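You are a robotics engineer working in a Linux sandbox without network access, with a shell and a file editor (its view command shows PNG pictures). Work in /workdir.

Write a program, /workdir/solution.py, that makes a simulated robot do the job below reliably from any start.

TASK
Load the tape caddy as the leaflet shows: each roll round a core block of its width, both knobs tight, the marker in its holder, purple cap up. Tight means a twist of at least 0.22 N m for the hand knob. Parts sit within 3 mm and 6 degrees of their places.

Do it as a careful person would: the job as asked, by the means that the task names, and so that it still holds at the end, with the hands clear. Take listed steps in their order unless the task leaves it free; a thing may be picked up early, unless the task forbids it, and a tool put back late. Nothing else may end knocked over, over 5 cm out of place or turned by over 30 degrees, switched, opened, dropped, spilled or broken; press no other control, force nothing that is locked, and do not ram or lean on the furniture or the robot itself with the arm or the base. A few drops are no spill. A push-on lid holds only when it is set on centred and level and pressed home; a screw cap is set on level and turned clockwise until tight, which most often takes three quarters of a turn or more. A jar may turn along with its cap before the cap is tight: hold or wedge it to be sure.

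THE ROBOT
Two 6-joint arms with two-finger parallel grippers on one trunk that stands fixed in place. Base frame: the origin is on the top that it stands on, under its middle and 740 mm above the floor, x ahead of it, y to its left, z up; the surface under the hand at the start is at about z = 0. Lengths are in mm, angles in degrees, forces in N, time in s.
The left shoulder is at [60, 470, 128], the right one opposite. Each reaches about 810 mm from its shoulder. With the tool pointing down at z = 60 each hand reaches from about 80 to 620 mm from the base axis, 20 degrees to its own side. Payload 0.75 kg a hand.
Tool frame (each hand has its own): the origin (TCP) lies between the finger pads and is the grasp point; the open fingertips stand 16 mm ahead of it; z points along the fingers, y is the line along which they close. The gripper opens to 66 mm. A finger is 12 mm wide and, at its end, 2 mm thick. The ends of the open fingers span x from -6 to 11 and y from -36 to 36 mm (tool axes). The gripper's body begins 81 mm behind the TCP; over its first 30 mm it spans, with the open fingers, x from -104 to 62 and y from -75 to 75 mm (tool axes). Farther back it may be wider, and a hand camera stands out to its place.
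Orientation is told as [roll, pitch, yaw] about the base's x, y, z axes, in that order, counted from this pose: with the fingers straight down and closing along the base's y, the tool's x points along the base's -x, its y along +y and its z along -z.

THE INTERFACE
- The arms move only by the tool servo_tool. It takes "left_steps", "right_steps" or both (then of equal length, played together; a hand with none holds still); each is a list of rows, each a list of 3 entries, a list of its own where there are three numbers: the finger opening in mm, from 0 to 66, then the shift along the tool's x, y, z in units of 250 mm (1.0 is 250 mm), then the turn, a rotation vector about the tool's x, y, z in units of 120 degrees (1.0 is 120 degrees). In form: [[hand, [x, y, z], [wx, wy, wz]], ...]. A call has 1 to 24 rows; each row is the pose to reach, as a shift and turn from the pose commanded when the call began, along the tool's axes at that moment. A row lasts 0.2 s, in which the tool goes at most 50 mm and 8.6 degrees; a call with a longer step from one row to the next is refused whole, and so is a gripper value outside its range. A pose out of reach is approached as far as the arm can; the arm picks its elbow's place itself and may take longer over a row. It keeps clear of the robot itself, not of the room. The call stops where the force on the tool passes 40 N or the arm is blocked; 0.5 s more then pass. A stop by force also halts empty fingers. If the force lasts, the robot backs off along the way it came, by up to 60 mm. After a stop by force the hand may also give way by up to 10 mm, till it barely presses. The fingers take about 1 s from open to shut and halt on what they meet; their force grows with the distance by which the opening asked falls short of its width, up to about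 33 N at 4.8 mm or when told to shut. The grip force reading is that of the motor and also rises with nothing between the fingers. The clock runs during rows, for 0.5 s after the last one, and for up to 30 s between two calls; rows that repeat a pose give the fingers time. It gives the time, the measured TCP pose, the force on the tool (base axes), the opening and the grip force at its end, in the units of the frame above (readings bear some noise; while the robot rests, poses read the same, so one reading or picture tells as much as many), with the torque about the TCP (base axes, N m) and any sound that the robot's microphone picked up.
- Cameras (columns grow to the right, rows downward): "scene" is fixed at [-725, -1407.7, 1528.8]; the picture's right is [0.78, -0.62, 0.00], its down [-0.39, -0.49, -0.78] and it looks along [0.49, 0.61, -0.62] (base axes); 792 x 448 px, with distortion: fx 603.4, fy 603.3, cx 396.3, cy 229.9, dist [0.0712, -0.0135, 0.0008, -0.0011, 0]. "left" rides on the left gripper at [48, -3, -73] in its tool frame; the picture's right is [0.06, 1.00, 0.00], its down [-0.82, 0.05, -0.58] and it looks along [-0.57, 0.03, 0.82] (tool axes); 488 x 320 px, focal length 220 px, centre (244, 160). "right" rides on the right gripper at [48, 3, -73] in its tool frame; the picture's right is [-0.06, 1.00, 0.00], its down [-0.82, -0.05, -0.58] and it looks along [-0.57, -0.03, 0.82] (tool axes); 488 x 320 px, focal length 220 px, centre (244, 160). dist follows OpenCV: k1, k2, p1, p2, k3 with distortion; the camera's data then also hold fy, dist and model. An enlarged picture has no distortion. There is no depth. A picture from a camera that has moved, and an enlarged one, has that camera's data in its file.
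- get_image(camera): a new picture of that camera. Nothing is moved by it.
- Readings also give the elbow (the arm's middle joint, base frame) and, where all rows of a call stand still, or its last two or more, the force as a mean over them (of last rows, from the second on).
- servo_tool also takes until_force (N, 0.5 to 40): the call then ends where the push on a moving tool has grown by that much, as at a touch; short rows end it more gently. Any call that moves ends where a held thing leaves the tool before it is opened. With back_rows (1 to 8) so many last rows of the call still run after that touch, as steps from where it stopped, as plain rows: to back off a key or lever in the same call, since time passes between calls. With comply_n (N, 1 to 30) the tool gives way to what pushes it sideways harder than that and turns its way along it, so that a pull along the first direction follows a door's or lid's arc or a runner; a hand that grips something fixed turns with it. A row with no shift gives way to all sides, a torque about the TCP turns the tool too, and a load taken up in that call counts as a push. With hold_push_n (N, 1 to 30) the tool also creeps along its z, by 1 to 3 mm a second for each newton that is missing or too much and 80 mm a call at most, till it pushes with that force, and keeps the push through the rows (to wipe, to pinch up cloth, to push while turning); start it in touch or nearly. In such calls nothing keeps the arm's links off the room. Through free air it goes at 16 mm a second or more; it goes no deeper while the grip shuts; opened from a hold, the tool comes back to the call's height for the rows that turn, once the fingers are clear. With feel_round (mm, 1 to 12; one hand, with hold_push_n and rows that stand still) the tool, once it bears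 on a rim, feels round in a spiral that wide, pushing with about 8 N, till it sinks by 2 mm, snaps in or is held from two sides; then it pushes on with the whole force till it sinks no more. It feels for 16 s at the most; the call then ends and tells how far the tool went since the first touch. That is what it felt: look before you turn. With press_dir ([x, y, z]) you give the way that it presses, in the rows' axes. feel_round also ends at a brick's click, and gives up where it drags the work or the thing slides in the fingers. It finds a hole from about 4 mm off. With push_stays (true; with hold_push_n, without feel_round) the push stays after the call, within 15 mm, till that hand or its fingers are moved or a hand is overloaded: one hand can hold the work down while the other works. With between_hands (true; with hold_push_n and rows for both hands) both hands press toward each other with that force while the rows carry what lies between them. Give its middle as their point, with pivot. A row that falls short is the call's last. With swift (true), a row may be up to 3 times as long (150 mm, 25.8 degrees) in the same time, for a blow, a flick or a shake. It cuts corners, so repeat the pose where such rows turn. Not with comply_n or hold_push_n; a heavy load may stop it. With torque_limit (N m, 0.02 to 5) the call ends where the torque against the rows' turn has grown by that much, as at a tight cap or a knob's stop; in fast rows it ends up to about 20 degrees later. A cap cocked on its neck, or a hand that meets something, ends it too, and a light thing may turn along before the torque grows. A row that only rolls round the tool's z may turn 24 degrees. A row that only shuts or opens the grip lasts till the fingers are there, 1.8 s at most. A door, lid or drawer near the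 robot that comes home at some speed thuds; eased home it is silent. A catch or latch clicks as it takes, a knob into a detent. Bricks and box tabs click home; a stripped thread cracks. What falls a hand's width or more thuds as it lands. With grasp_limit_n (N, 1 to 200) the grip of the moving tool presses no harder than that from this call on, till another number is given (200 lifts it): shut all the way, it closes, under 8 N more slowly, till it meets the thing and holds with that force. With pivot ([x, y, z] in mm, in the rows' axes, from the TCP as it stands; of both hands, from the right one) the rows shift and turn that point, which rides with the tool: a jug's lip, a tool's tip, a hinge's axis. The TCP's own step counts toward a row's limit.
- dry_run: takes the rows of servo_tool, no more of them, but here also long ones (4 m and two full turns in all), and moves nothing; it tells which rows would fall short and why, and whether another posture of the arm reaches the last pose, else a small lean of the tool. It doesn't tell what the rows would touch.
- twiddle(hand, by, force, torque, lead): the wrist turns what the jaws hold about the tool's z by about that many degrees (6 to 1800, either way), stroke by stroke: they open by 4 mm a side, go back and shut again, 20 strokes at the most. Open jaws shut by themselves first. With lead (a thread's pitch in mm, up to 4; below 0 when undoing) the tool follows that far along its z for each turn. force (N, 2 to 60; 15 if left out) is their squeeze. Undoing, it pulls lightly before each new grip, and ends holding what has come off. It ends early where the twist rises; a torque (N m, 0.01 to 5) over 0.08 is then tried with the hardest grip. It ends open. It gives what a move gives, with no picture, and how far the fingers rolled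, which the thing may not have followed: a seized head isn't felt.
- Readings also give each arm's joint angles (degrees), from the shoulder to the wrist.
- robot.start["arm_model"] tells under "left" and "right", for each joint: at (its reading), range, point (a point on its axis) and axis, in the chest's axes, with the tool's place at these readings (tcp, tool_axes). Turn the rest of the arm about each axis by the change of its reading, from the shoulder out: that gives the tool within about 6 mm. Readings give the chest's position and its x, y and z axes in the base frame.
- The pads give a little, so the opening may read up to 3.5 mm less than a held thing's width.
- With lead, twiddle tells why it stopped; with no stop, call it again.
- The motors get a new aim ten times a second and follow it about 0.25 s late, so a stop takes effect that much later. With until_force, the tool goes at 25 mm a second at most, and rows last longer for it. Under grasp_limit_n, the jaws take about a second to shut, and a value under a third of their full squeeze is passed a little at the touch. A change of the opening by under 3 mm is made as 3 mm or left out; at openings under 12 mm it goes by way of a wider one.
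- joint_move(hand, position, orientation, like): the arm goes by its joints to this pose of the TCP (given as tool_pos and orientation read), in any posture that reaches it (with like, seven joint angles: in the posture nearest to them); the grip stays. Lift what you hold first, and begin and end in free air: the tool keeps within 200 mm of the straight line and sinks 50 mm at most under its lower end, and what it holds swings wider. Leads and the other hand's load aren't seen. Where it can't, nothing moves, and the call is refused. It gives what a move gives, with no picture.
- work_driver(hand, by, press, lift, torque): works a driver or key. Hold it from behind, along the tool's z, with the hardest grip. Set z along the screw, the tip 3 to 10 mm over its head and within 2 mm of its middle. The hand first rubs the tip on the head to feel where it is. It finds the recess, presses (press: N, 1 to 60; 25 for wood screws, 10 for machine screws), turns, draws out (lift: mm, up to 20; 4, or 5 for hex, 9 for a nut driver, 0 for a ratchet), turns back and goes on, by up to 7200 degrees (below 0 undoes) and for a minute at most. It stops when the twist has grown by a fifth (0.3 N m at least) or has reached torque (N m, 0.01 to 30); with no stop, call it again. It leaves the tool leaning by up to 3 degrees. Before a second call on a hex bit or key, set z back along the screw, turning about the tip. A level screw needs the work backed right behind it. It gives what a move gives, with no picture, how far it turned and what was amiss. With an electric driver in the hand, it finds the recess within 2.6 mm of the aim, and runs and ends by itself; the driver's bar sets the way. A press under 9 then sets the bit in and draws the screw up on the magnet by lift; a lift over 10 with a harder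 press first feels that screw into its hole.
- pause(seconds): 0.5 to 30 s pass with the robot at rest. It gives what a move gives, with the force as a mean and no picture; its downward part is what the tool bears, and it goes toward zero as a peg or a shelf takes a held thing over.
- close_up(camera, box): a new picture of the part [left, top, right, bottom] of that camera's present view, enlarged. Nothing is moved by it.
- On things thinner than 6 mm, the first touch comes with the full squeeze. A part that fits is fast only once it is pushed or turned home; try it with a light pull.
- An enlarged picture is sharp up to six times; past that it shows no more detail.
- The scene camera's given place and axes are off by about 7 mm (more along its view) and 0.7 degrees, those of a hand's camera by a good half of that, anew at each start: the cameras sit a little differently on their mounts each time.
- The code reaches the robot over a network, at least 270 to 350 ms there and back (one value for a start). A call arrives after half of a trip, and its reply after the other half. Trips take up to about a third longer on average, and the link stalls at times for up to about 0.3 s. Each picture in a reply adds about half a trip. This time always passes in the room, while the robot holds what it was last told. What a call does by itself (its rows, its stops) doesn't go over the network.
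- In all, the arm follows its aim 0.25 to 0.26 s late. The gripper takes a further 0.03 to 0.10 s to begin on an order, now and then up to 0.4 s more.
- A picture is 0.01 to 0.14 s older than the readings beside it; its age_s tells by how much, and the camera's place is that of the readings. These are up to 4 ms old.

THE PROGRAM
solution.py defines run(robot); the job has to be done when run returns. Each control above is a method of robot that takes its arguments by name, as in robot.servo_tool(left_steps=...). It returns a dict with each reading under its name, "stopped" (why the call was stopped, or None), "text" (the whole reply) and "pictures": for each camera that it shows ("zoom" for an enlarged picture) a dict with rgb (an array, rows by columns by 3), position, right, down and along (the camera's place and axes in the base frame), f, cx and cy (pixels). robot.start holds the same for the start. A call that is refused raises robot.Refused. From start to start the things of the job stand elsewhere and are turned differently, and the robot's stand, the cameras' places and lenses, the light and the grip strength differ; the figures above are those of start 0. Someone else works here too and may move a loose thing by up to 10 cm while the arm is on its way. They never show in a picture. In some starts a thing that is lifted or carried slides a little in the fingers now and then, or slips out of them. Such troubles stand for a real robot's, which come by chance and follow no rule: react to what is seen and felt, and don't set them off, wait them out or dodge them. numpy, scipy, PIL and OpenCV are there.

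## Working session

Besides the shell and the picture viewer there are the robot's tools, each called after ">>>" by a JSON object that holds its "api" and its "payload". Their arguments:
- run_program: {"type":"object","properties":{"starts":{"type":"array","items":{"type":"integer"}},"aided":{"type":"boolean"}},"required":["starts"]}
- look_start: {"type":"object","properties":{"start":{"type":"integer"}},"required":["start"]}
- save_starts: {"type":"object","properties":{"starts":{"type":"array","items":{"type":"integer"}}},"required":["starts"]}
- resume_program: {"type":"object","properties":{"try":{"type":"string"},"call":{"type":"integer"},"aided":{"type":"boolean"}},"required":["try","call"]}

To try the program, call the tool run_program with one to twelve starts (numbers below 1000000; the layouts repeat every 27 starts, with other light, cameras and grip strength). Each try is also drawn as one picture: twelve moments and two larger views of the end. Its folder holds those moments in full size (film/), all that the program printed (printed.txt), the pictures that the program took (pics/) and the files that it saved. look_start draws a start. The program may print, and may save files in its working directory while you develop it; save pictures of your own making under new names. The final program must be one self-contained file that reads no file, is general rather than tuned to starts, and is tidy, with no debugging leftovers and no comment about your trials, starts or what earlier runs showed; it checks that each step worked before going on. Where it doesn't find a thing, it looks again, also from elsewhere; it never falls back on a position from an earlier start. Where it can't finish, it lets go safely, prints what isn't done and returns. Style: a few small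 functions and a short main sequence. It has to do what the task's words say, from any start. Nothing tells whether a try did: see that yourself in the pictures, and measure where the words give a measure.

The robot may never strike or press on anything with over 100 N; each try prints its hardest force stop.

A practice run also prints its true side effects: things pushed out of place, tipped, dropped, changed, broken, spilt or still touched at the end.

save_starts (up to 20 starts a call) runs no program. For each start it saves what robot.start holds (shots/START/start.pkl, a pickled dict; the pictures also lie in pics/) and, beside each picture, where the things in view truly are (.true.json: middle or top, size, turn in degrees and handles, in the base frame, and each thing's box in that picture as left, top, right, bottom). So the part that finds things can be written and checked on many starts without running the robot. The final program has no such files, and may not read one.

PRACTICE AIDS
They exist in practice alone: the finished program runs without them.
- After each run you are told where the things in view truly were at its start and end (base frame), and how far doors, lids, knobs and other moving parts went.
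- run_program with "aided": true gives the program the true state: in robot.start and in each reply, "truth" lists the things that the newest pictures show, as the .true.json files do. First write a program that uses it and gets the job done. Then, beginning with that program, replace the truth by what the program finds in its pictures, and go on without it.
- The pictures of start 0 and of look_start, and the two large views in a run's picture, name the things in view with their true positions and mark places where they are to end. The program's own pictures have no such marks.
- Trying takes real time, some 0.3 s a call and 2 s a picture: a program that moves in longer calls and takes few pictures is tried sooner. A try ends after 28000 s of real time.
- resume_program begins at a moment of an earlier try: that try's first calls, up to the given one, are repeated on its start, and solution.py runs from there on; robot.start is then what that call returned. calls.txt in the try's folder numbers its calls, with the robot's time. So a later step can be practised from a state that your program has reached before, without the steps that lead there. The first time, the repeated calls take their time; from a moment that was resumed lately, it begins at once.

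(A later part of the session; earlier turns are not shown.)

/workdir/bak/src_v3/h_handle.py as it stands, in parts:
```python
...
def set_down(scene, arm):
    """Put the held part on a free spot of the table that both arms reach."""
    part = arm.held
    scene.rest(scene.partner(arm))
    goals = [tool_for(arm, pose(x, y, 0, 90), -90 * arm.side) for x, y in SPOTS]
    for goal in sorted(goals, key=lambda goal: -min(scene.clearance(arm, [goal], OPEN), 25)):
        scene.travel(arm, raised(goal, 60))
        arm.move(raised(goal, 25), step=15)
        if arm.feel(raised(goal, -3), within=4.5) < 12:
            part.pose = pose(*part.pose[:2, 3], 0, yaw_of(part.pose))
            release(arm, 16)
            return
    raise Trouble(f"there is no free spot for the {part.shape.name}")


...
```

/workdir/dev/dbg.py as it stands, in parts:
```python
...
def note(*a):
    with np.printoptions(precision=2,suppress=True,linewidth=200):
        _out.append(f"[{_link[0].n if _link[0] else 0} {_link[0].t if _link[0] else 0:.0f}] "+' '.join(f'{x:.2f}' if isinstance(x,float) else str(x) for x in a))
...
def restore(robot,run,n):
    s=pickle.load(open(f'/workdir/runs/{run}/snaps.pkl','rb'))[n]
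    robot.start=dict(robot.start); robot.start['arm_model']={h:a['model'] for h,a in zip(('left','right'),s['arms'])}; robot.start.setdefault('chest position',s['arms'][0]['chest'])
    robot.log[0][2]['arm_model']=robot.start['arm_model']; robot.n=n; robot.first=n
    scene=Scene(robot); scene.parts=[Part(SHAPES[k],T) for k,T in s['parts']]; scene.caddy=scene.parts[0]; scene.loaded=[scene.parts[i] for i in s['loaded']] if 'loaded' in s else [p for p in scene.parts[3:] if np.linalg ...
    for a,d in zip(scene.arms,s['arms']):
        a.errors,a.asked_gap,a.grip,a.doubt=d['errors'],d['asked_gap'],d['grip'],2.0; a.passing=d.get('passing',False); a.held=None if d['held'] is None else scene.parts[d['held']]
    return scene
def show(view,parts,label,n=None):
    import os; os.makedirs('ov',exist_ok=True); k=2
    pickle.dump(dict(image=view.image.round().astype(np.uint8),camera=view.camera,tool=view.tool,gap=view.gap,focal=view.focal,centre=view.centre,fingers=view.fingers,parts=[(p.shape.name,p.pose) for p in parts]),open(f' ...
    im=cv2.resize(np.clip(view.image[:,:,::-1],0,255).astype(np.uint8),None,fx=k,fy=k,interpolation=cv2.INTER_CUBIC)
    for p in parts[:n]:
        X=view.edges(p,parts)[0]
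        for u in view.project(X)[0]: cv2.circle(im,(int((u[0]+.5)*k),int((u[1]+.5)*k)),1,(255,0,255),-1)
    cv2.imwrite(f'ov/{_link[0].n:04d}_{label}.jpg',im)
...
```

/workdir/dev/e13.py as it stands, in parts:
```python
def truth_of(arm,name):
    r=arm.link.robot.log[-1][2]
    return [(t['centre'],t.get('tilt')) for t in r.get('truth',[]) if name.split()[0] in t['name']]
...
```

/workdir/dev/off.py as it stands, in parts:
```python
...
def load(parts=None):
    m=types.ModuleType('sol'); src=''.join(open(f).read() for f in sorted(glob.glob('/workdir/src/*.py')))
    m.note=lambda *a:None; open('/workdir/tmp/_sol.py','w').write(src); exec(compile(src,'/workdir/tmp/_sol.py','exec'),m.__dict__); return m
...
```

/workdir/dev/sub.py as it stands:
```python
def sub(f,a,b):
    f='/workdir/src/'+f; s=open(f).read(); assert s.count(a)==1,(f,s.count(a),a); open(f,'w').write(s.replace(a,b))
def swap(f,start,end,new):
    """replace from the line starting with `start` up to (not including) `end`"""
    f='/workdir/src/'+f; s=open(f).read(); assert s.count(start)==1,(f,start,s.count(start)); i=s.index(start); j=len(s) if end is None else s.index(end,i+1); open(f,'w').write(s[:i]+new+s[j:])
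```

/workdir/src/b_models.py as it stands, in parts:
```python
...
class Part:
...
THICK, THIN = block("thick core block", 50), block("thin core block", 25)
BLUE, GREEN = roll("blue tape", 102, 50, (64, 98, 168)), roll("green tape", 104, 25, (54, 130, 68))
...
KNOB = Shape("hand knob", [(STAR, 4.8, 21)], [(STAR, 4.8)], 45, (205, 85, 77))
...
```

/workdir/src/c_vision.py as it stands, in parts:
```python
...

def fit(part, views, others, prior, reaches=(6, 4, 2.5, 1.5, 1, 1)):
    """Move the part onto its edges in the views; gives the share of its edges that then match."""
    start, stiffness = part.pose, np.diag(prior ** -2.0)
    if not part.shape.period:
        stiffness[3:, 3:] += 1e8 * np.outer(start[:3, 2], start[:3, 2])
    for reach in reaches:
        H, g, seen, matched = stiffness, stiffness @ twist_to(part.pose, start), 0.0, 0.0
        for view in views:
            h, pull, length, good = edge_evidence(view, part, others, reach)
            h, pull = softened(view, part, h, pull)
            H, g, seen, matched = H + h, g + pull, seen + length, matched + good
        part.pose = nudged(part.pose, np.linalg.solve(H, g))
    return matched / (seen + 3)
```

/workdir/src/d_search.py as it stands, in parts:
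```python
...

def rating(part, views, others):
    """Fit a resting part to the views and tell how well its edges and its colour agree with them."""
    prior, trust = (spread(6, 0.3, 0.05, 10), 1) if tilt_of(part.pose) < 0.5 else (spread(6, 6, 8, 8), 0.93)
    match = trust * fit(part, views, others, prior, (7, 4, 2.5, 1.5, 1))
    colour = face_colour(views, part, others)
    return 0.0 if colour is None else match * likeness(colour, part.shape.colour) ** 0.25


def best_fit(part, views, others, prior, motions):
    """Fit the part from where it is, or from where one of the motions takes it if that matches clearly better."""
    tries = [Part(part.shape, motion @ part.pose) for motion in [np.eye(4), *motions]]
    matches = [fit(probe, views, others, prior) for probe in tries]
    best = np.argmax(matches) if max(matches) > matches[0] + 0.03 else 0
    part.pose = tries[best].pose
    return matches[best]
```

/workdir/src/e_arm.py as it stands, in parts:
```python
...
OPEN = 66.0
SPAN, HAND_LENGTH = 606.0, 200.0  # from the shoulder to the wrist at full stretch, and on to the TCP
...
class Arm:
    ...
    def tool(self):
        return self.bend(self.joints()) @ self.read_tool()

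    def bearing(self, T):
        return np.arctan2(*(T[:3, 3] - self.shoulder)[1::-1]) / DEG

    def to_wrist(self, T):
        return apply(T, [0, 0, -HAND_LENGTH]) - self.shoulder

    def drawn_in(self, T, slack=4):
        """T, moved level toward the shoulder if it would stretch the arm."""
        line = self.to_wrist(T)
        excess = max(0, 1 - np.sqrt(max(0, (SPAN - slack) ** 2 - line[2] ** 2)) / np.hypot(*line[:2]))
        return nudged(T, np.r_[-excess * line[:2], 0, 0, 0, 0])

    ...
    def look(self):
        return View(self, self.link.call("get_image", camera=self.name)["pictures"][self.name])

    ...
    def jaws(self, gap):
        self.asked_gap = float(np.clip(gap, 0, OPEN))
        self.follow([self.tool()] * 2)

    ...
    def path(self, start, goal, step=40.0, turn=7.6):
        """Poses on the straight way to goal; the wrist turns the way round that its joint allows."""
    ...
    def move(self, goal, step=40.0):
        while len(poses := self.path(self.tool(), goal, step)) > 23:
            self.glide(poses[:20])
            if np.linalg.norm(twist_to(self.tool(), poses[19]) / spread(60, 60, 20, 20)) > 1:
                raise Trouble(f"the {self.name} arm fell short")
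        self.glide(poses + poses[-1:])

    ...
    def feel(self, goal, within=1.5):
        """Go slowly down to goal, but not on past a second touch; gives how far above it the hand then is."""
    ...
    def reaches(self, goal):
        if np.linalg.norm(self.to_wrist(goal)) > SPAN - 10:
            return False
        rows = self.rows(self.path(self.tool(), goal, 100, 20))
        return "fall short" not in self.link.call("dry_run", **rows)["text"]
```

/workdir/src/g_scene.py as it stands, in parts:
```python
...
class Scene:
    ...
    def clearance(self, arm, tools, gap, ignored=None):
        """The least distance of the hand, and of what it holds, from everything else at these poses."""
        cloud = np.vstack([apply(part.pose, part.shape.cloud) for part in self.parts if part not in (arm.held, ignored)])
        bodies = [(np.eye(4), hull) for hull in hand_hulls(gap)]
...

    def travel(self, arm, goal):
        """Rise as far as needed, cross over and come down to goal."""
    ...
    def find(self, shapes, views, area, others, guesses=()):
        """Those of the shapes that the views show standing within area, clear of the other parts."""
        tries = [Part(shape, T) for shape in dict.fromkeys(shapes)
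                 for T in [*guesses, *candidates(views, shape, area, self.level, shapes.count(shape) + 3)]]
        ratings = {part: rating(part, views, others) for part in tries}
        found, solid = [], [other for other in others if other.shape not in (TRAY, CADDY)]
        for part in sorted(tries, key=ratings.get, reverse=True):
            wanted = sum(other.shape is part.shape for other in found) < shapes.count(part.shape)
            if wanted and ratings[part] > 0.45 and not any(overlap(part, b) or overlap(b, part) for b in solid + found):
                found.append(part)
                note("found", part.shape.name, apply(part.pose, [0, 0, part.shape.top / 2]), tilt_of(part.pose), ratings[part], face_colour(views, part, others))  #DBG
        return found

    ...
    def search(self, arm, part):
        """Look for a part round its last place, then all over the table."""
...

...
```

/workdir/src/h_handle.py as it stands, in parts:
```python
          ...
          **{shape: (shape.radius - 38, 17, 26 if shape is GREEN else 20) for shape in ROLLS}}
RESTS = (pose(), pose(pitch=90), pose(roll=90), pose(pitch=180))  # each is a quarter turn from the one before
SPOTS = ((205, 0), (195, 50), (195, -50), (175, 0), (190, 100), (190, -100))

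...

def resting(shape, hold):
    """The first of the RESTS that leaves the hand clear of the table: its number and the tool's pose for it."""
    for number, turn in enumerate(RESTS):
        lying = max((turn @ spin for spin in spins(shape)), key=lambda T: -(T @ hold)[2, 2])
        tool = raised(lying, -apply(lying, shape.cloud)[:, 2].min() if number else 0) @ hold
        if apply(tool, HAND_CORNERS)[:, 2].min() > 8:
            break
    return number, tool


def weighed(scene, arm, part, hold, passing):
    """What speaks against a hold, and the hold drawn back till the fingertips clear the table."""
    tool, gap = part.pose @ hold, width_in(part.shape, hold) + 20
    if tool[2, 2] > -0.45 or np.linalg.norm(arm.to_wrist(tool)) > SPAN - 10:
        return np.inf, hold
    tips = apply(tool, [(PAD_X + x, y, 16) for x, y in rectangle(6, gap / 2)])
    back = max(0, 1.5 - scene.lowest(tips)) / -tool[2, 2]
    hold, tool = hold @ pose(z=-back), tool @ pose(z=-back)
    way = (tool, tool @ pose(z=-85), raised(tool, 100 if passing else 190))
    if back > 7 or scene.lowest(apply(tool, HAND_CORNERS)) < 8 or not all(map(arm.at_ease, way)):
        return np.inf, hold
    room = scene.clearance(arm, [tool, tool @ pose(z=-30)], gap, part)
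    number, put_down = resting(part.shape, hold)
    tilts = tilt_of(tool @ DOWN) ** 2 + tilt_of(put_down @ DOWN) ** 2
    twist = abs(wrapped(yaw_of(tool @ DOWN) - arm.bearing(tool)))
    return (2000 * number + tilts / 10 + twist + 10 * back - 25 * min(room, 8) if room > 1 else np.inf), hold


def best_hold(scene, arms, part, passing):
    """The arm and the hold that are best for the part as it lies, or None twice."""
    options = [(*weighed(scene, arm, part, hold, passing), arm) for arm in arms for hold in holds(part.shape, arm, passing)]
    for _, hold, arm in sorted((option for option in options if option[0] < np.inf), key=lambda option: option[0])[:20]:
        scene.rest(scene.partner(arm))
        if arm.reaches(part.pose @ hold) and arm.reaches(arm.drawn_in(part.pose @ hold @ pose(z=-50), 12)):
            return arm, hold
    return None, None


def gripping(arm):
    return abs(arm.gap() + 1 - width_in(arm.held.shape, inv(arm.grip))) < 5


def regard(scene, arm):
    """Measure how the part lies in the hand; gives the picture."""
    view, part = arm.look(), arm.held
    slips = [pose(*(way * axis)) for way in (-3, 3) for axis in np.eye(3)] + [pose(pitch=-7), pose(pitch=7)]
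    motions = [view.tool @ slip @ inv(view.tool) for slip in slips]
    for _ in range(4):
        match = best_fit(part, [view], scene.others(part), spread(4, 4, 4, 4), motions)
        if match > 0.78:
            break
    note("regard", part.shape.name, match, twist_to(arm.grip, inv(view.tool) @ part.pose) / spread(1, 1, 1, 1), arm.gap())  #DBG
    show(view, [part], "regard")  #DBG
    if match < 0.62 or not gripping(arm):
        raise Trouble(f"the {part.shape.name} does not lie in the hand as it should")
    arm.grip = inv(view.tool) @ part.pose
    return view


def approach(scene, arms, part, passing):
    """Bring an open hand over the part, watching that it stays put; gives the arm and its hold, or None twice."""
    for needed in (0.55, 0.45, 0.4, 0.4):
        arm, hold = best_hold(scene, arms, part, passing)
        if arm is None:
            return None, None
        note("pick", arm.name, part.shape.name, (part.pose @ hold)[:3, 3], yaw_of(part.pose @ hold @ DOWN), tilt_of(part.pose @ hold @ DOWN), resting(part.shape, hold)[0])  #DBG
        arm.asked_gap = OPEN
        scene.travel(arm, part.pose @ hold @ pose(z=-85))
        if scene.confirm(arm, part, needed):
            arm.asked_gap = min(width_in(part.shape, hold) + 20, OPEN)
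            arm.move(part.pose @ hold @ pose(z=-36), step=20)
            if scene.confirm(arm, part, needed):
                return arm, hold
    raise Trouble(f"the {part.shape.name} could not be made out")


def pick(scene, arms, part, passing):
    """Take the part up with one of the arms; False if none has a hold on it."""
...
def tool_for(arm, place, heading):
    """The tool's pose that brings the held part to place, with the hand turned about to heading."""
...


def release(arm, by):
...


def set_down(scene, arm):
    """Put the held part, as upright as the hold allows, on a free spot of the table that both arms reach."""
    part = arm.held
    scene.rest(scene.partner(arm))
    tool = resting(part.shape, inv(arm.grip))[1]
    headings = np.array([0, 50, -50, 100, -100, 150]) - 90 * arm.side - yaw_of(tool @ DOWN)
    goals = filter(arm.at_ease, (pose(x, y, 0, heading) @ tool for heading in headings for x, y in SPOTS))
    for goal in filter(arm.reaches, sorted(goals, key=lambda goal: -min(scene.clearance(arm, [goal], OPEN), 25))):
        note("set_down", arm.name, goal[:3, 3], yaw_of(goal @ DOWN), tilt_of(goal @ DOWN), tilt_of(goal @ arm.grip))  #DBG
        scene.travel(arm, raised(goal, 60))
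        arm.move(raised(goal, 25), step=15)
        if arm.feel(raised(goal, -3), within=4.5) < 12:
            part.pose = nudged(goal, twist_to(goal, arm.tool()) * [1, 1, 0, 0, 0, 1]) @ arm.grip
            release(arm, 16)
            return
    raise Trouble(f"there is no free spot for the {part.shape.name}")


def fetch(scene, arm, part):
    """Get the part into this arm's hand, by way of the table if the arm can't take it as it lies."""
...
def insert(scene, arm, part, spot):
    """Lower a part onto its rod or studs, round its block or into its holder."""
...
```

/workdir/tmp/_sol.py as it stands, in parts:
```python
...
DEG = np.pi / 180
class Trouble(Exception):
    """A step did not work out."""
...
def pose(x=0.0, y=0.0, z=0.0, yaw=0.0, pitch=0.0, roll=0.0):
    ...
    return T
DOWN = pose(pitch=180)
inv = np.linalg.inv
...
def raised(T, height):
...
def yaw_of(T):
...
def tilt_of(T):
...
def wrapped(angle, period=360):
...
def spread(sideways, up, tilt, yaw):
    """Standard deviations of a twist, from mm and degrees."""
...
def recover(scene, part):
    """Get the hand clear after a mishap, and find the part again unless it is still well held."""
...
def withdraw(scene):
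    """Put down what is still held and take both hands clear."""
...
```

```bash
cd /workdir/dev; python3 - <<'E'
from sub import *
sub('c_vision.py','''def fit(part, views, others, prior, reaches=(6, 4, 2.5, 1.5, 1, 1)):
    """Move the part onto its edges in the views; gives the share of its edges that then match."""
    start, stiffness = part.pose, np.diag(prior ** -2.0)
''','''def fit(part, views, others, prior, reaches=(6, 4, 2.5, 1.5, 1, 1), axes=np.eye(3)):
    """Move the part onto its edges in the views, by about prior along axes; gives the share that then matches."""
    start, slack = part.pose, np.kron(np.eye(2), axes) / prior
    stiffness = slack @ slack.T
''')
sub('d_search.py','def best_fit(part, views, others, prior, motions):','def best_fit(part, views, others, prior, motions, **options):')
sub('d_search.py','fit(probe, views, others, prior) for','fit(probe, views, others, prior, **options) for')
sub('h_handle.py','spread(4, 4, 4, 4), motions)','GRIP_PLAY, motions, axes=view.tool[:3, :3])')
sub('h_handle.py','RESTS = (','GRIP_PLAY = np.array([4, 3, 4, 1.5 * DEG, 5 * DEG, 3 * DEG])\nRESTS = (')
swap('d_search.py','def rating(','    colour = face_colour','''def rating(part, views, others, tumbled=False):
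    """Fit a part to the views, sliding it level unless tumbled, and tell how well its edges and colour agree."""
    prior, trust = (spread(6, 6, 8, 8), 0.93) if tumbled else (spread(6, 0.3, 0.05, 10), 1)
    match = trust * fit(part, views, others, prior, (7, 4, 2.5, 1.5, 1))
''')
sub('g_scene.py','rating(part, views, others) for part in tries','rating(part, views, others, tilt_of(part.pose) > 0.5) for part in tries')
sub('g_scene.py','"""Those of the shapes that the views show standing within area, clear of the other parts."""','"""Those of the shapes that the views show, standing within area or near a guess, clear of the other parts."""')
sub('h_handle.py','''def resting(shape, hold):''','''def resting(shape, hold, margin):''')
sub('h_handle.py','.min() > 8:','.min() > margin:')
sub('h_handle.py','number, put_down = resting(part.shape, hold)','number, put_down = resting(part.shape, hold, 10)')
sub('h_handle.py','resting(part.shape, hold)[0])  #DBG','resting(part.shape, hold, 10)[0])  #DBG')
sub('h_handle.py','np.linalg.norm(arm.to_wrist(tool)) > SPAN - 10:','np.linalg.norm(arm.to_wrist(tool @ pose(z=-40))) > SPAN - 20:')
sub('h_handle.py',''' and arm.reaches(arm.drawn_in(part.pose @ hold @ pose(z=-50), 12)):''',''' and arm.reaches(part.pose @ hold @ pose(z=-40)):''')
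sub('e_arm.py','''    def drawn_in(self, T, slack=4):''','''    def drawn_in(self, T):''')
sub('e_arm.py','(SPAN - slack) ** 2','(SPAN - 4) ** 2')
sub('e_arm.py','> SPAN - 10:','> SPAN - 20:')
sub('h_handle.py','''    tool = resting(part.shape, inv(arm.grip))[1]
''','''    number, tool = resting(part.shape, inv(arm.grip), 0)
''')
sub('h_handle.py','''    for goal in filter(arm.reaches, sorted(goals, key=lambda goal: -min(scene.clearance(arm, [goal], OPEN), 25))):
''','''    for goal in sorted(goals, key=lambda goal: -min(scene.clearance(arm, [goal], OPEN), 25)):
        if not arm.reaches(goal) or number and not turns_further(scene, Part(part.shape, goal @ arm.grip), number):
            continue
''')
sub('h_handle.py','''def gripping(arm):''','''def turns_further(scene, part, number):
    """Could a part that lies in the rest of this number be taken so as to put it down in a better one?"""
    return any(weighed(scene, arm, part, hold, True)[0] < PER_REST * (number - 0.5)
               for arm in scene.arms for hold in holds(part.shape, arm, True))


def gripping(arm):''')
sub('h_handle.py','(2000 * number +','(PER_REST * number +')
sub('h_handle.py','SPOTS = (','PER_REST = 3000  # what each further quarter turn counts against a hold\nSPOTS = (')
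E
cat > e14.py <<'E'
def lay(scene,arm,part,lean,pitch,roll,z,at):
    """take with this lean, hold tilted low over `at`, let go"""
    global holds
    old=holds
    holds=lambda shape,a,passing:[h for h in old(shape,a,True) if abs(h[2,1])<.5 and abs(wrapped(np.arctan2(-h[2,0],-h[2,2])/DEG-lean))<3]
    try: ok=pick(scene,[arm],part,True)
    finally: holds=old
    if not ok: raise Trouble('lay: no hold')
    goal=pose(*at[:2],z,at[2])@pose(pitch=pitch,roll=roll)@DOWN
    scene.travel(arm,raised(goal,50)); arm.move(goal,step=15); arm.jaws(66); release(arm,0)
def trial(scene,part,lays):
    home=part.pose; arm=scene.left if home[1,3]>0 else scene.right
    note('=== TRIAL',part.shape.name)
    for a in lays:
        lay(scene,arm,part,*a); scene.search(arm,part); note('truth',truth_of(arm,part.shape.name))
    for k in range(3):
        try: fetch(scene,arm,part); break
        except Trouble as t:
            note('TROUBLE',t); recover(scene,part); note('truth',truth_of(arm,part.shape.name))
    else: raise Trouble('gave up')
    note('=== OK')
    goal=tool_for(arm,home,arm.bearing(home)); scene.travel(arm,raised(goal,70)); arm.move(raised(goal,25),step=15)
    arm.feel(raised(goal,-3),within=4.5); part.pose=pose(*part.pose[:2,3],home[2,3],yaw_of(part.pose)); release(arm,16)
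def run(robot):
    scene=restore(robot,'022_start5',64); L,R=scene.arms
    scene.travel(R,pose(200,-230,170,90,-25)@DOWN)
    for yaw in (0,-90):
        scene.travel(L,pose(230,90,150,yaw)@DOWN); v=R.look(); show(v,[],'hand')
        pickle.dump(L.tool(),open(f'ov/tool{yaw}.pkl','wb'))
    for shape,k,lays in TRIALS:
        part=sorted([p for p in scene.parts if p.shape is shape],key=lambda p:p.pose[0,3])[k]
        try: trial(scene,part,lays)
        except Trouble as t:
            note('=== FAILED',t)
            try: withdraw(scene)
            except Trouble: pass
TRIALS=[(THICK,0,[(0,0,50,52,(190,-170,60))]),
        (KNOB,0,[(40,45,0,28,(170,-230,0))]),
        (GREEN,0,[(50,35,0,66,(200,120,20))]),
        (THIN,1,[(0,0,62,62,(190,-170,60))])]
E
cd ..; python3 - <<'E'
import sys; sys.path.insert(0,'dev')
from off import *
S=load()
class A: side=-1
for sh,l in((S.KNOB,40),(S.GREEN,50)):
    h=[h for h in S.holds(sh,A,True) if abs(S.wrapped(np.arctan2(-h[2,0],-h[2,2])/S.DEG-l))<3][0]
    print(h[:3,:3], S.tilt_of(S.pose(pitch=45)@S.DOWN@S.inv(h)))
E
sed -i '/^def trial/,$d' dev/e13.py; python3 dev/build.py dev/e13.py dev/e14.py
```

```text
[[-0.71 -0.38  0.59]
 [-0.29  0.92  0.25]
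 [-0.64  0.   -0.77]] 85.0
[[-0.64  0.    0.77]
 [ 0.    1.    0.  ]
 [-0.77  0.   -0.64]] 95.0
```

```bash
cd /workdir && wc -l src/*.py solution.py && cat dev/build.py
```

```text
   105 src/a_head.py
    81 src/b_models.py
   139 src/c_vision.py
   139 src/d_search.py
   202 src/e_arm.py
    73 src/f_calib.py
   211 src/g_scene.py
   303 src/h_handle.py
    71 src/i_job.py
  1424 solution.py
  2748 total
# build.py [final | experiment.py]
import sys,glob
src=''.join(open(f).read() for f in sorted(glob.glob('/workdir/src/*.py')))
if sys.argv[1:]==['final']:
    src=''.join(l for l in src.splitlines(True) if '#DBG' not in l)
else:
    src+=open('/workdir/dev/dbg.py').read()+''.join(open(f).read() for f in sys.argv[1:])+'\nrun=dev_wrap(run)\n'
compile(src,'solution.py','exec'); open('/workdir/solution.py','w').write(src.rstrip()+'\n')
```

```bash
cd /workdir && cat src/a_head.py src/b_models.py src/c_vision.py
```

```text
"""Load the tape caddy as its leaflet shows.

Every part has a wire model that is matched to the edges in the hand cameras' pictures.
The arms' reading errors are first calibrated on the caddy. Each arm reaches only its own
rod, so a part for the far rod is handed over by way of a free spot on the table.
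Lengths are in mm, poses are 4 x 4 matrices, small motions are twists (shift, rotation vector).
"""
from itertools import product

import cv2
import numpy as np
from scipy.spatial import ConvexHull
from scipy.spatial.transform import Rotation

DEG = np.pi / 180


class Trouble(Exception):
    """A step did not work out."""


# ---------------------------------------------------------------- geometry

def pose(x=0.0, y=0.0, z=0.0, yaw=0.0, pitch=0.0, roll=0.0):
    T = np.eye(4)
    T[:3, :3] = Rotation.from_euler("xyz", [roll, pitch, yaw], degrees=True).as_matrix()
    T[:3, 3] = x, y, z
    return T


DOWN = pose(pitch=180)
inv = np.linalg.inv


def apply(T, points):
    return np.asarray(points, float) @ T[:3, :3].T + T[:3, 3]


def nudged(T, twist):
    """T, shifted and turned about its own origin along the base's axes."""
    out = T.copy()
    out[:3, :3] = Rotation.from_rotvec(twist[3:]).as_matrix() @ T[:3, :3]
    out[:3, 3] += twist[:3]
    return out


def twist_to(T, goal):
    return np.r_[goal[:3, 3] - T[:3, 3], Rotation.from_matrix(goal[:3, :3] @ T[:3, :3].T).as_rotvec()]


def raised(T, height):
    return nudged(T, np.r_[0, 0, height, 0, 0, 0])


def turn_about(point, axis, angle):
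    T = nudged(np.eye(4), np.r_[0, 0, 0, axis * angle])
    T[:3, 3] = point - T[:3, :3] @ point
    return T


def yaw_of(T):
    return np.arctan2(T[1, 0], T[0, 0]) / DEG


def tilt_of(T):
    return np.arccos(np.clip(T[2, 2], -1, 1)) / DEG


def wrapped(angle, period=360):
    return (angle + period / 2) % period - period / 2


def spread(sideways, up, tilt, yaw):
    """Standard deviations of a twist, from mm and degrees."""
    return np.array([sideways, sideways, up, tilt * DEG, tilt * DEG, yaw * DEG])


def circle(radius, x=0.0, y=0.0, lobes=0.0):
    a = np.arange(64) * np.pi / 32
    r = radius + lobes * np.cos(8 * a)
    return np.c_[x + r * np.cos(a), y + r * np.sin(a)]


def rectangle(a, b):
    return np.array([[a, b], [-a, b], [-a, -b], [a, -b]], float)


def flatted_disc(radius, half_width):
    a = np.linspace(-1, 1, 9) * np.arcsin(half_width / radius)
    arc = radius * np.c_[np.cos(a), np.sin(a)]
    return np.vstack([arc, -arc])


def at_height(outline, z):
    return np.c_[outline, np.full(len(outline), z)]


def trace(outline, z, step=3.0):
    """Evenly spaced points along a closed outline, and the steps between them."""
    closed = at_height(np.vstack([outline, outline[:1]]), z)
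    run = np.r_[0, np.cumsum(np.linalg.norm(np.diff(closed, axis=0), axis=1))]
    marks = np.linspace(0, run[-1], max(24, int(run[-1] / step)) + 1)
    ends = np.stack([np.interp(marks, run, c) for c in closed.T], 1)
    return (ends[1:] + ends[:-1]) / 2, np.diff(ends, axis=0)


# ---------------------------------------------------------------- the parts

class Shape:
    """Upright prisms (outline, foot, top) and further rims (outline, height); the first prism is the main one."""

    def __init__(self, name, prisms, rims=(), period=0, colour=None):
        self.name, self.prisms, self.period, self.colour = name, prisms, period, colour
        self.outline, foot, self.top = prisms[0]
        self.either_way_up = foot == 0 and len(prisms) == 1
        self.radius = np.linalg.norm(self.outline, axis=1).max()
        self.rims = [(outline, top) for outline, _, top in prisms] + list(rims)
        self.points, self.steps = (np.vstack(v) for v in zip(*(trace(*rim) for rim in self.rims)))
        self.hulls = [self.planes(*prism) for prism in prisms]
        rim = trace(self.outline, self.top, 6)[0]
        sides = [trace(outline, z, 8)[0] for outline, foot, top in prisms for z in np.arange(foot, top, 20)]
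        self.cloud = np.vstack([self.points] + sides + [rim * [k, k, 1] for k in (0.75, 0.5, 0.25)])

    @staticmethod
    def planes(outline, foot, top):
        sides = ConvexHull(outline[::max(1, len(outline) // 32)]).equations
        return np.vstack([np.insert(sides, 2, 0, axis=1), [0, 0, 1, -top], [0, 0, -1, foot]])

    def edges(self, eye, tumbled=False):
        """Points on the rims and on the upright contours as seen from eye, with the steps along them."""
        points, steps = [self.points], [self.steps]
        if tumbled and self.either_way_up:
            points, steps = points + [[0, 0, self.top] - self.points], steps * 2
        for outline, foot, top in self.prisms:
            side, sight = np.roll(outline, -1, 0) - outline, eye[:2] - outline
            facing = side[:, 1] * sight[:, 0] > side[:, 0] * sight[:, 1]
            heights = np.arange(top - 2, foot + 2, -2.0)
            for corner in outline[facing != np.roll(facing, 1)]:
                points.append(np.c_[np.tile(corner, (len(heights), 1)), heights])
                steps.append(np.tile([0, 0, 2.0], (len(heights), 1)))
        return np.vstack(points), np.vstack(steps)


class Part:
    def __init__(self, shape, where):
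        self.shape, self.pose = shape, where


def block(name, height):
    return Shape(name, [(flatted_disc(36.5, 16.8), 0, height - 0.4)], [(circle(8.3), height)], 180, WOOD)


def roll(name, diameter, height, colour):
    rims = [(circle(40.7), height - 0.2), (circle(37.9), height - 0.2)]
    return Shape(name, [(circle(diameter / 2 - 0.2), 0, height - 0.5)], rims, 0, colour)


def tray():
    shape = Shape("tray", [(rectangle(124, 179), 0, 14)], period=180, colour=WOOD)
    walls = [rectangle(3, 180) + (x, 0) for x in (-122, 122)] + [rectangle(125, 3) + (0, y) for y in (-177, 177)]
    shape.hulls, shape.cloud = [shape.planes(wall, 0, 14.5) for wall in walls], shape.points
    return shape


ROD_X, ROD_Y, HOLDER_X = 18.1, 75.0, -58.0
TRAY_FLOOR, PLATE_TOP, HOLDER_TOP, SHOULDER_TOP, YOKE_TOP, STUD_TOP = 6.0, 18.0, 47.0, 121.0, 135.0, 143.0

WOOD = (208, 166, 108)
CADDY = Shape("caddy", [(rectangle(79.5, 139.5), 0, 16.7), (circle(13.7, HOLDER_X), 17, 46.7)]
              + [(circle(radius, ROD_X, y), foot, top) for y in (-ROD_Y, ROD_Y)
                 for radius, foot, top in ((7.9, 17, 118.8), (3.7, 121, 142.1))],
              [(rectangle(79.5, 139.5), 2.5)], 180, (75, 100, 135))
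YOKED_CADDY = Shape("caddy", CADDY.prisms + [(rectangle(15.9, 96.8) + (ROD_X, 0), SHOULDER_TOP, YOKE_TOP - 0.4)],
                    CADDY.rims[-1:], 180)
TRAY = tray()
THICK, THIN = block("thick core block", 50), block("thin core block", 25)
BLUE, GREEN = roll("blue tape", 102, 50, (64, 98, 168)), roll("green tape", 104, 25, (54, 130, 68))
RED, ORANGE = roll("red tape", 98, 50, (175, 62, 50)), roll("orange tape", 100, 50, (215, 110, 36))
YELLOW = roll("yellow tape", 102, 25, (212, 170, 36))
YOKE = Shape("yoke", [(rectangle(96.8, 15.9), 0, 13.6)], [(circle(4.6, x), 14) for x in (-ROD_Y, ROD_Y)], 180, (75, 75, 75))
STAR = circle(16.1, lobes=1.05)
KNOB = Shape("hand knob", [(STAR, 4.8, 21)], [(STAR, 4.8)], 45, (205, 85, 77))
MARKER = Shape("marker", [(circle(7.8), 114.5, 118), (circle(9.75), 80, 114.5), (circle(9.1), 0, 80)],
               [(circle(9.1), 0)], 0, (120, 74, 156))
ROLLS = (BLUE, GREEN, RED, ORANGE, YELLOW)


# ---------------------------------------------------------------- pictures

FINGER = ((16, 6, 3), (-10, 13, 11), (-45, 25, 22), (-75, 25, 24))  # z, half width, thickness
PAD_X = 2.5


def finger_hulls(gap, margin):
    """The two fingers as bounding planes in the tool frame."""
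    hulls = []
    for side in (-1, 1):
        corners = [(PAD_X + x, side * (gap / 2 + y), z) for z, half, thick in FINGER for x in (-half, half) for y in (0, thick)]
        hulls.append(ConvexHull(corners).equations - [0, 0, 0, margin])
    return hulls


def behind(points, eye, hull):
    """Which points does a convex body hide from eye?"""
    outside = hull[:, :3] @ points.T + hull[:, 3:]
    rate = hull[:, :3] @ eye[:, None] + hull[:, 3:] - outside
    crossing = -outside / np.where(np.abs(rate) < 1e-9, 1e-9, rate)
    return np.where(rate < 0, crossing, 0).max(0) < np.where(rate >= 0, crossing, 1).min(0)


class View:
    """One picture of a hand camera, with the arm's readings at that moment."""

    def __init__(self, arm, picture):
        self.arm, self.joints, self.read_tool, self.gap = arm, arm.joints(), arm.read_tool(), arm.gap()
        self.image = cv2.GaussianBlur(picture["rgb"].astype(np.float32), (0, 0), 0.7)
        self.focal, self.centre = picture["f"], np.array([picture["cx"], picture["cy"]]) - 0.5
        u, _, vt = np.linalg.svd(np.array([picture[k] for k in ("right", "down", "along")]).T)
        camera = pose(*picture["position"])
        camera[:3, :3] = u @ vt
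        self.mount = inv(self.read_tool) @ camera
        self.blind = np.zeros(self.image.shape[:2], np.uint8)
        self.update()

    def update(self):
        self.tool = self.arm.bend(self.joints) @ self.read_tool
        self.camera = self.tool @ nudged(self.mount, self.arm.errors[MOUNT])
        self.fingers = finger_hulls(self.gap, self.arm.doubt)

    def project(self, points):
        local = apply(inv(self.camera), points)
        depth = np.maximum(local[..., 2], 1e-3)
        return self.centre + self.focal * local[..., :2] / depth[..., None], depth

    def sample(self, pixels):
        return cv2.remap(self.image, pixels.astype(np.float32), None, cv2.INTER_LINEAR, borderMode=cv2.BORDER_REPLICATE)

    def shows(self, points, parts=()):
        """Which points lie in the picture, hidden neither by a finger nor by one of the parts?"""
        pixels, depth = self.project(points)
        seen = (depth > 15) & (pixels > 3).all(1) & (pixels < np.array(self.image.shape[1::-1]) - 4).all(1)
        seen[seen] = self.blind[tuple(pixels[seen, ::-1].round().astype(int).T)] == 0
        hulls = [hull @ inv(self.tool) for hull in self.fingers]
        hulls += [hull @ inv(part.pose) + [0, 0, 0, 0.7] for part in parts for hull in part.shape.hulls]
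        for hull in hulls:
            if seen.any():
                seen[seen] = ~behind(points[seen], self.camera[:3, 3], hull)
        return seen

    def edges(self, part, others):
        """The points on the part's edges that the picture shows, with the steps along them."""
        points, steps = part.shape.edges(apply(inv(part.pose), self.camera[:3, 3]), tilt_of(part.pose) > 12)
        points = apply(part.pose, points)
        seen = self.shows(points, [part] + [other for other in others if other is not part])
        return points[seen], steps[seen] @ part.pose[:3, :3].T

    def overlook(self, parts):
        """From now on, ignore the edges that these parts account for."""
        for pixel in np.vstack([self.project(self.edges(part, parts)[0])[0] for part in parts]):
            cv2.circle(self.blind, pixel.round().astype(int).tolist(), 3, 1, -1)


def nearest_edges(view, pixels, normals, reach):
    """The offset (pixels) and clearness (0 to 1) of the likeliest edge across each model point."""
    offsets = np.arange(-np.ceil(reach) - 1.5, np.ceil(reach) + 1.6, 0.5)
    line = pixels[:, None] + offsets[:, None] * normals[:, None]
    along = np.c_[-normals[:, 1], normals[:, 0]][:, None]
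    left, middle, right = (view.sample(line + k * along) for k in (-1.5, 0, 1.5))
    colour = (left + middle + right) / 3
    slope = np.linalg.norm(colour[:, 2:] - colour[:, :-2], axis=2)
    askew = np.linalg.norm(left - right, axis=2)[:, 1:-1] / 3
    contrast = ((slope - askew) / (colour.mean(2)[:, 1:-1] + 40))[:, 1:-1]
    peak = (slope[:, 1:-1] >= slope[:, 2:]) & (slope[:, 1:-1] > slope[:, :-2])
    merit = peak * np.sqrt(np.clip(contrast, 0, 0.2)) * np.exp(-(offsets[2:-2] / reach) ** 2)
    row, best = np.arange(len(pixels)), merit.argmax(1)
    a, b, c = (slope[row, best + k] for k in range(3))
    offset = offsets[best + 2] + np.clip(0.25 * (a - c) / np.minimum(a - 2 * b + c, -1e-6), -0.5, 0.5)
    return offset, np.clip((contrast[row, best] - 0.012) / 0.04, 0, 1) * peak[row, best]


def edge_evidence(view, part, others, reach):
    """Normal equations for a twist of the part, the length of its edges in view and how much of that matches."""
    points, steps = view.edges(part, others)
    if len(points) < 8:
        return np.zeros((6, 6)), np.zeros(6), 0.0, 0.0
    pixels, depth = view.project(points)
    tangents = view.project(points + steps)[0] - pixels
    length = np.linalg.norm(tangents, axis=1) + 1e-9
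    normals = np.c_[tangents[:, 1], -tangents[:, 0]] / length[:, None]
    scale = view.focal / depth
    reach = np.clip(reach * np.median(scale), 2, 30)
    offset, clearness = nearest_edges(view, pixels, normals, reach)
    pull = np.c_[normals, -(normals * (pixels - view.centre)).sum(1) / view.focal] * scale[:, None]
    pull = pull @ view.camera[:3, :3].T
    rows = np.c_[pull, np.cross(points - part.pose[:3, 3], pull)]
    noise = np.hypot(0.5, 0.25 * scale)
    share = np.minimum(length / 6, 1)
    weight = share * clearness / noise ** 2 / (1 + (offset / np.maximum(noise, reach / 3)) ** 2)
    matched = share @ (np.sqrt(clearness) * (np.abs(offset) < 2 * noise))
    return rows.T @ (weight[:, None] * rows), rows.T @ (weight * offset), share.sum(), matched


def softened(view, part, H, g):
    """The normal equations, allowing for what calibration leaves of the camera's error."""
    lever = np.eye(6)
    lever[:3, 3:] = np.cross(np.eye(3), part.pose[:3, 3] - view.camera[:3, 3]).T
    slack = inv(np.eye(6) + H @ lever @ np.diag(spread(0.3, 0.3, 0.08, 0.08) ** 2) @ lever.T)
    return slack @ H, slack @ g


def fit(part, views, others, prior, reaches=(6, 4, 2.5, 1.5, 1, 1), axes=np.eye(3)):
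    """Move the part onto its edges in the views, by about prior along axes; gives the share that then matches."""
    start, slack = part.pose, np.kron(np.eye(2), axes) / prior
    stiffness = slack @ slack.T
    if not part.shape.period:
        stiffness[3:, 3:] += 1e8 * np.outer(start[:3, 2], start[:3, 2])
    for reach in reaches:
        H, g, seen, matched = stiffness, stiffness @ twist_to(part.pose, start), 0.0, 0.0
        for view in views:
            h, pull, length, good = edge_evidence(view, part, others, reach)
            h, pull = softened(view, part, h, pull)
            H, g, seen, matched = H + h, g + pull, seen + length, matched + good
        part.pose = nudged(part.pose, np.linalg.solve(H, g))
    return matched / (seen + 3)
```

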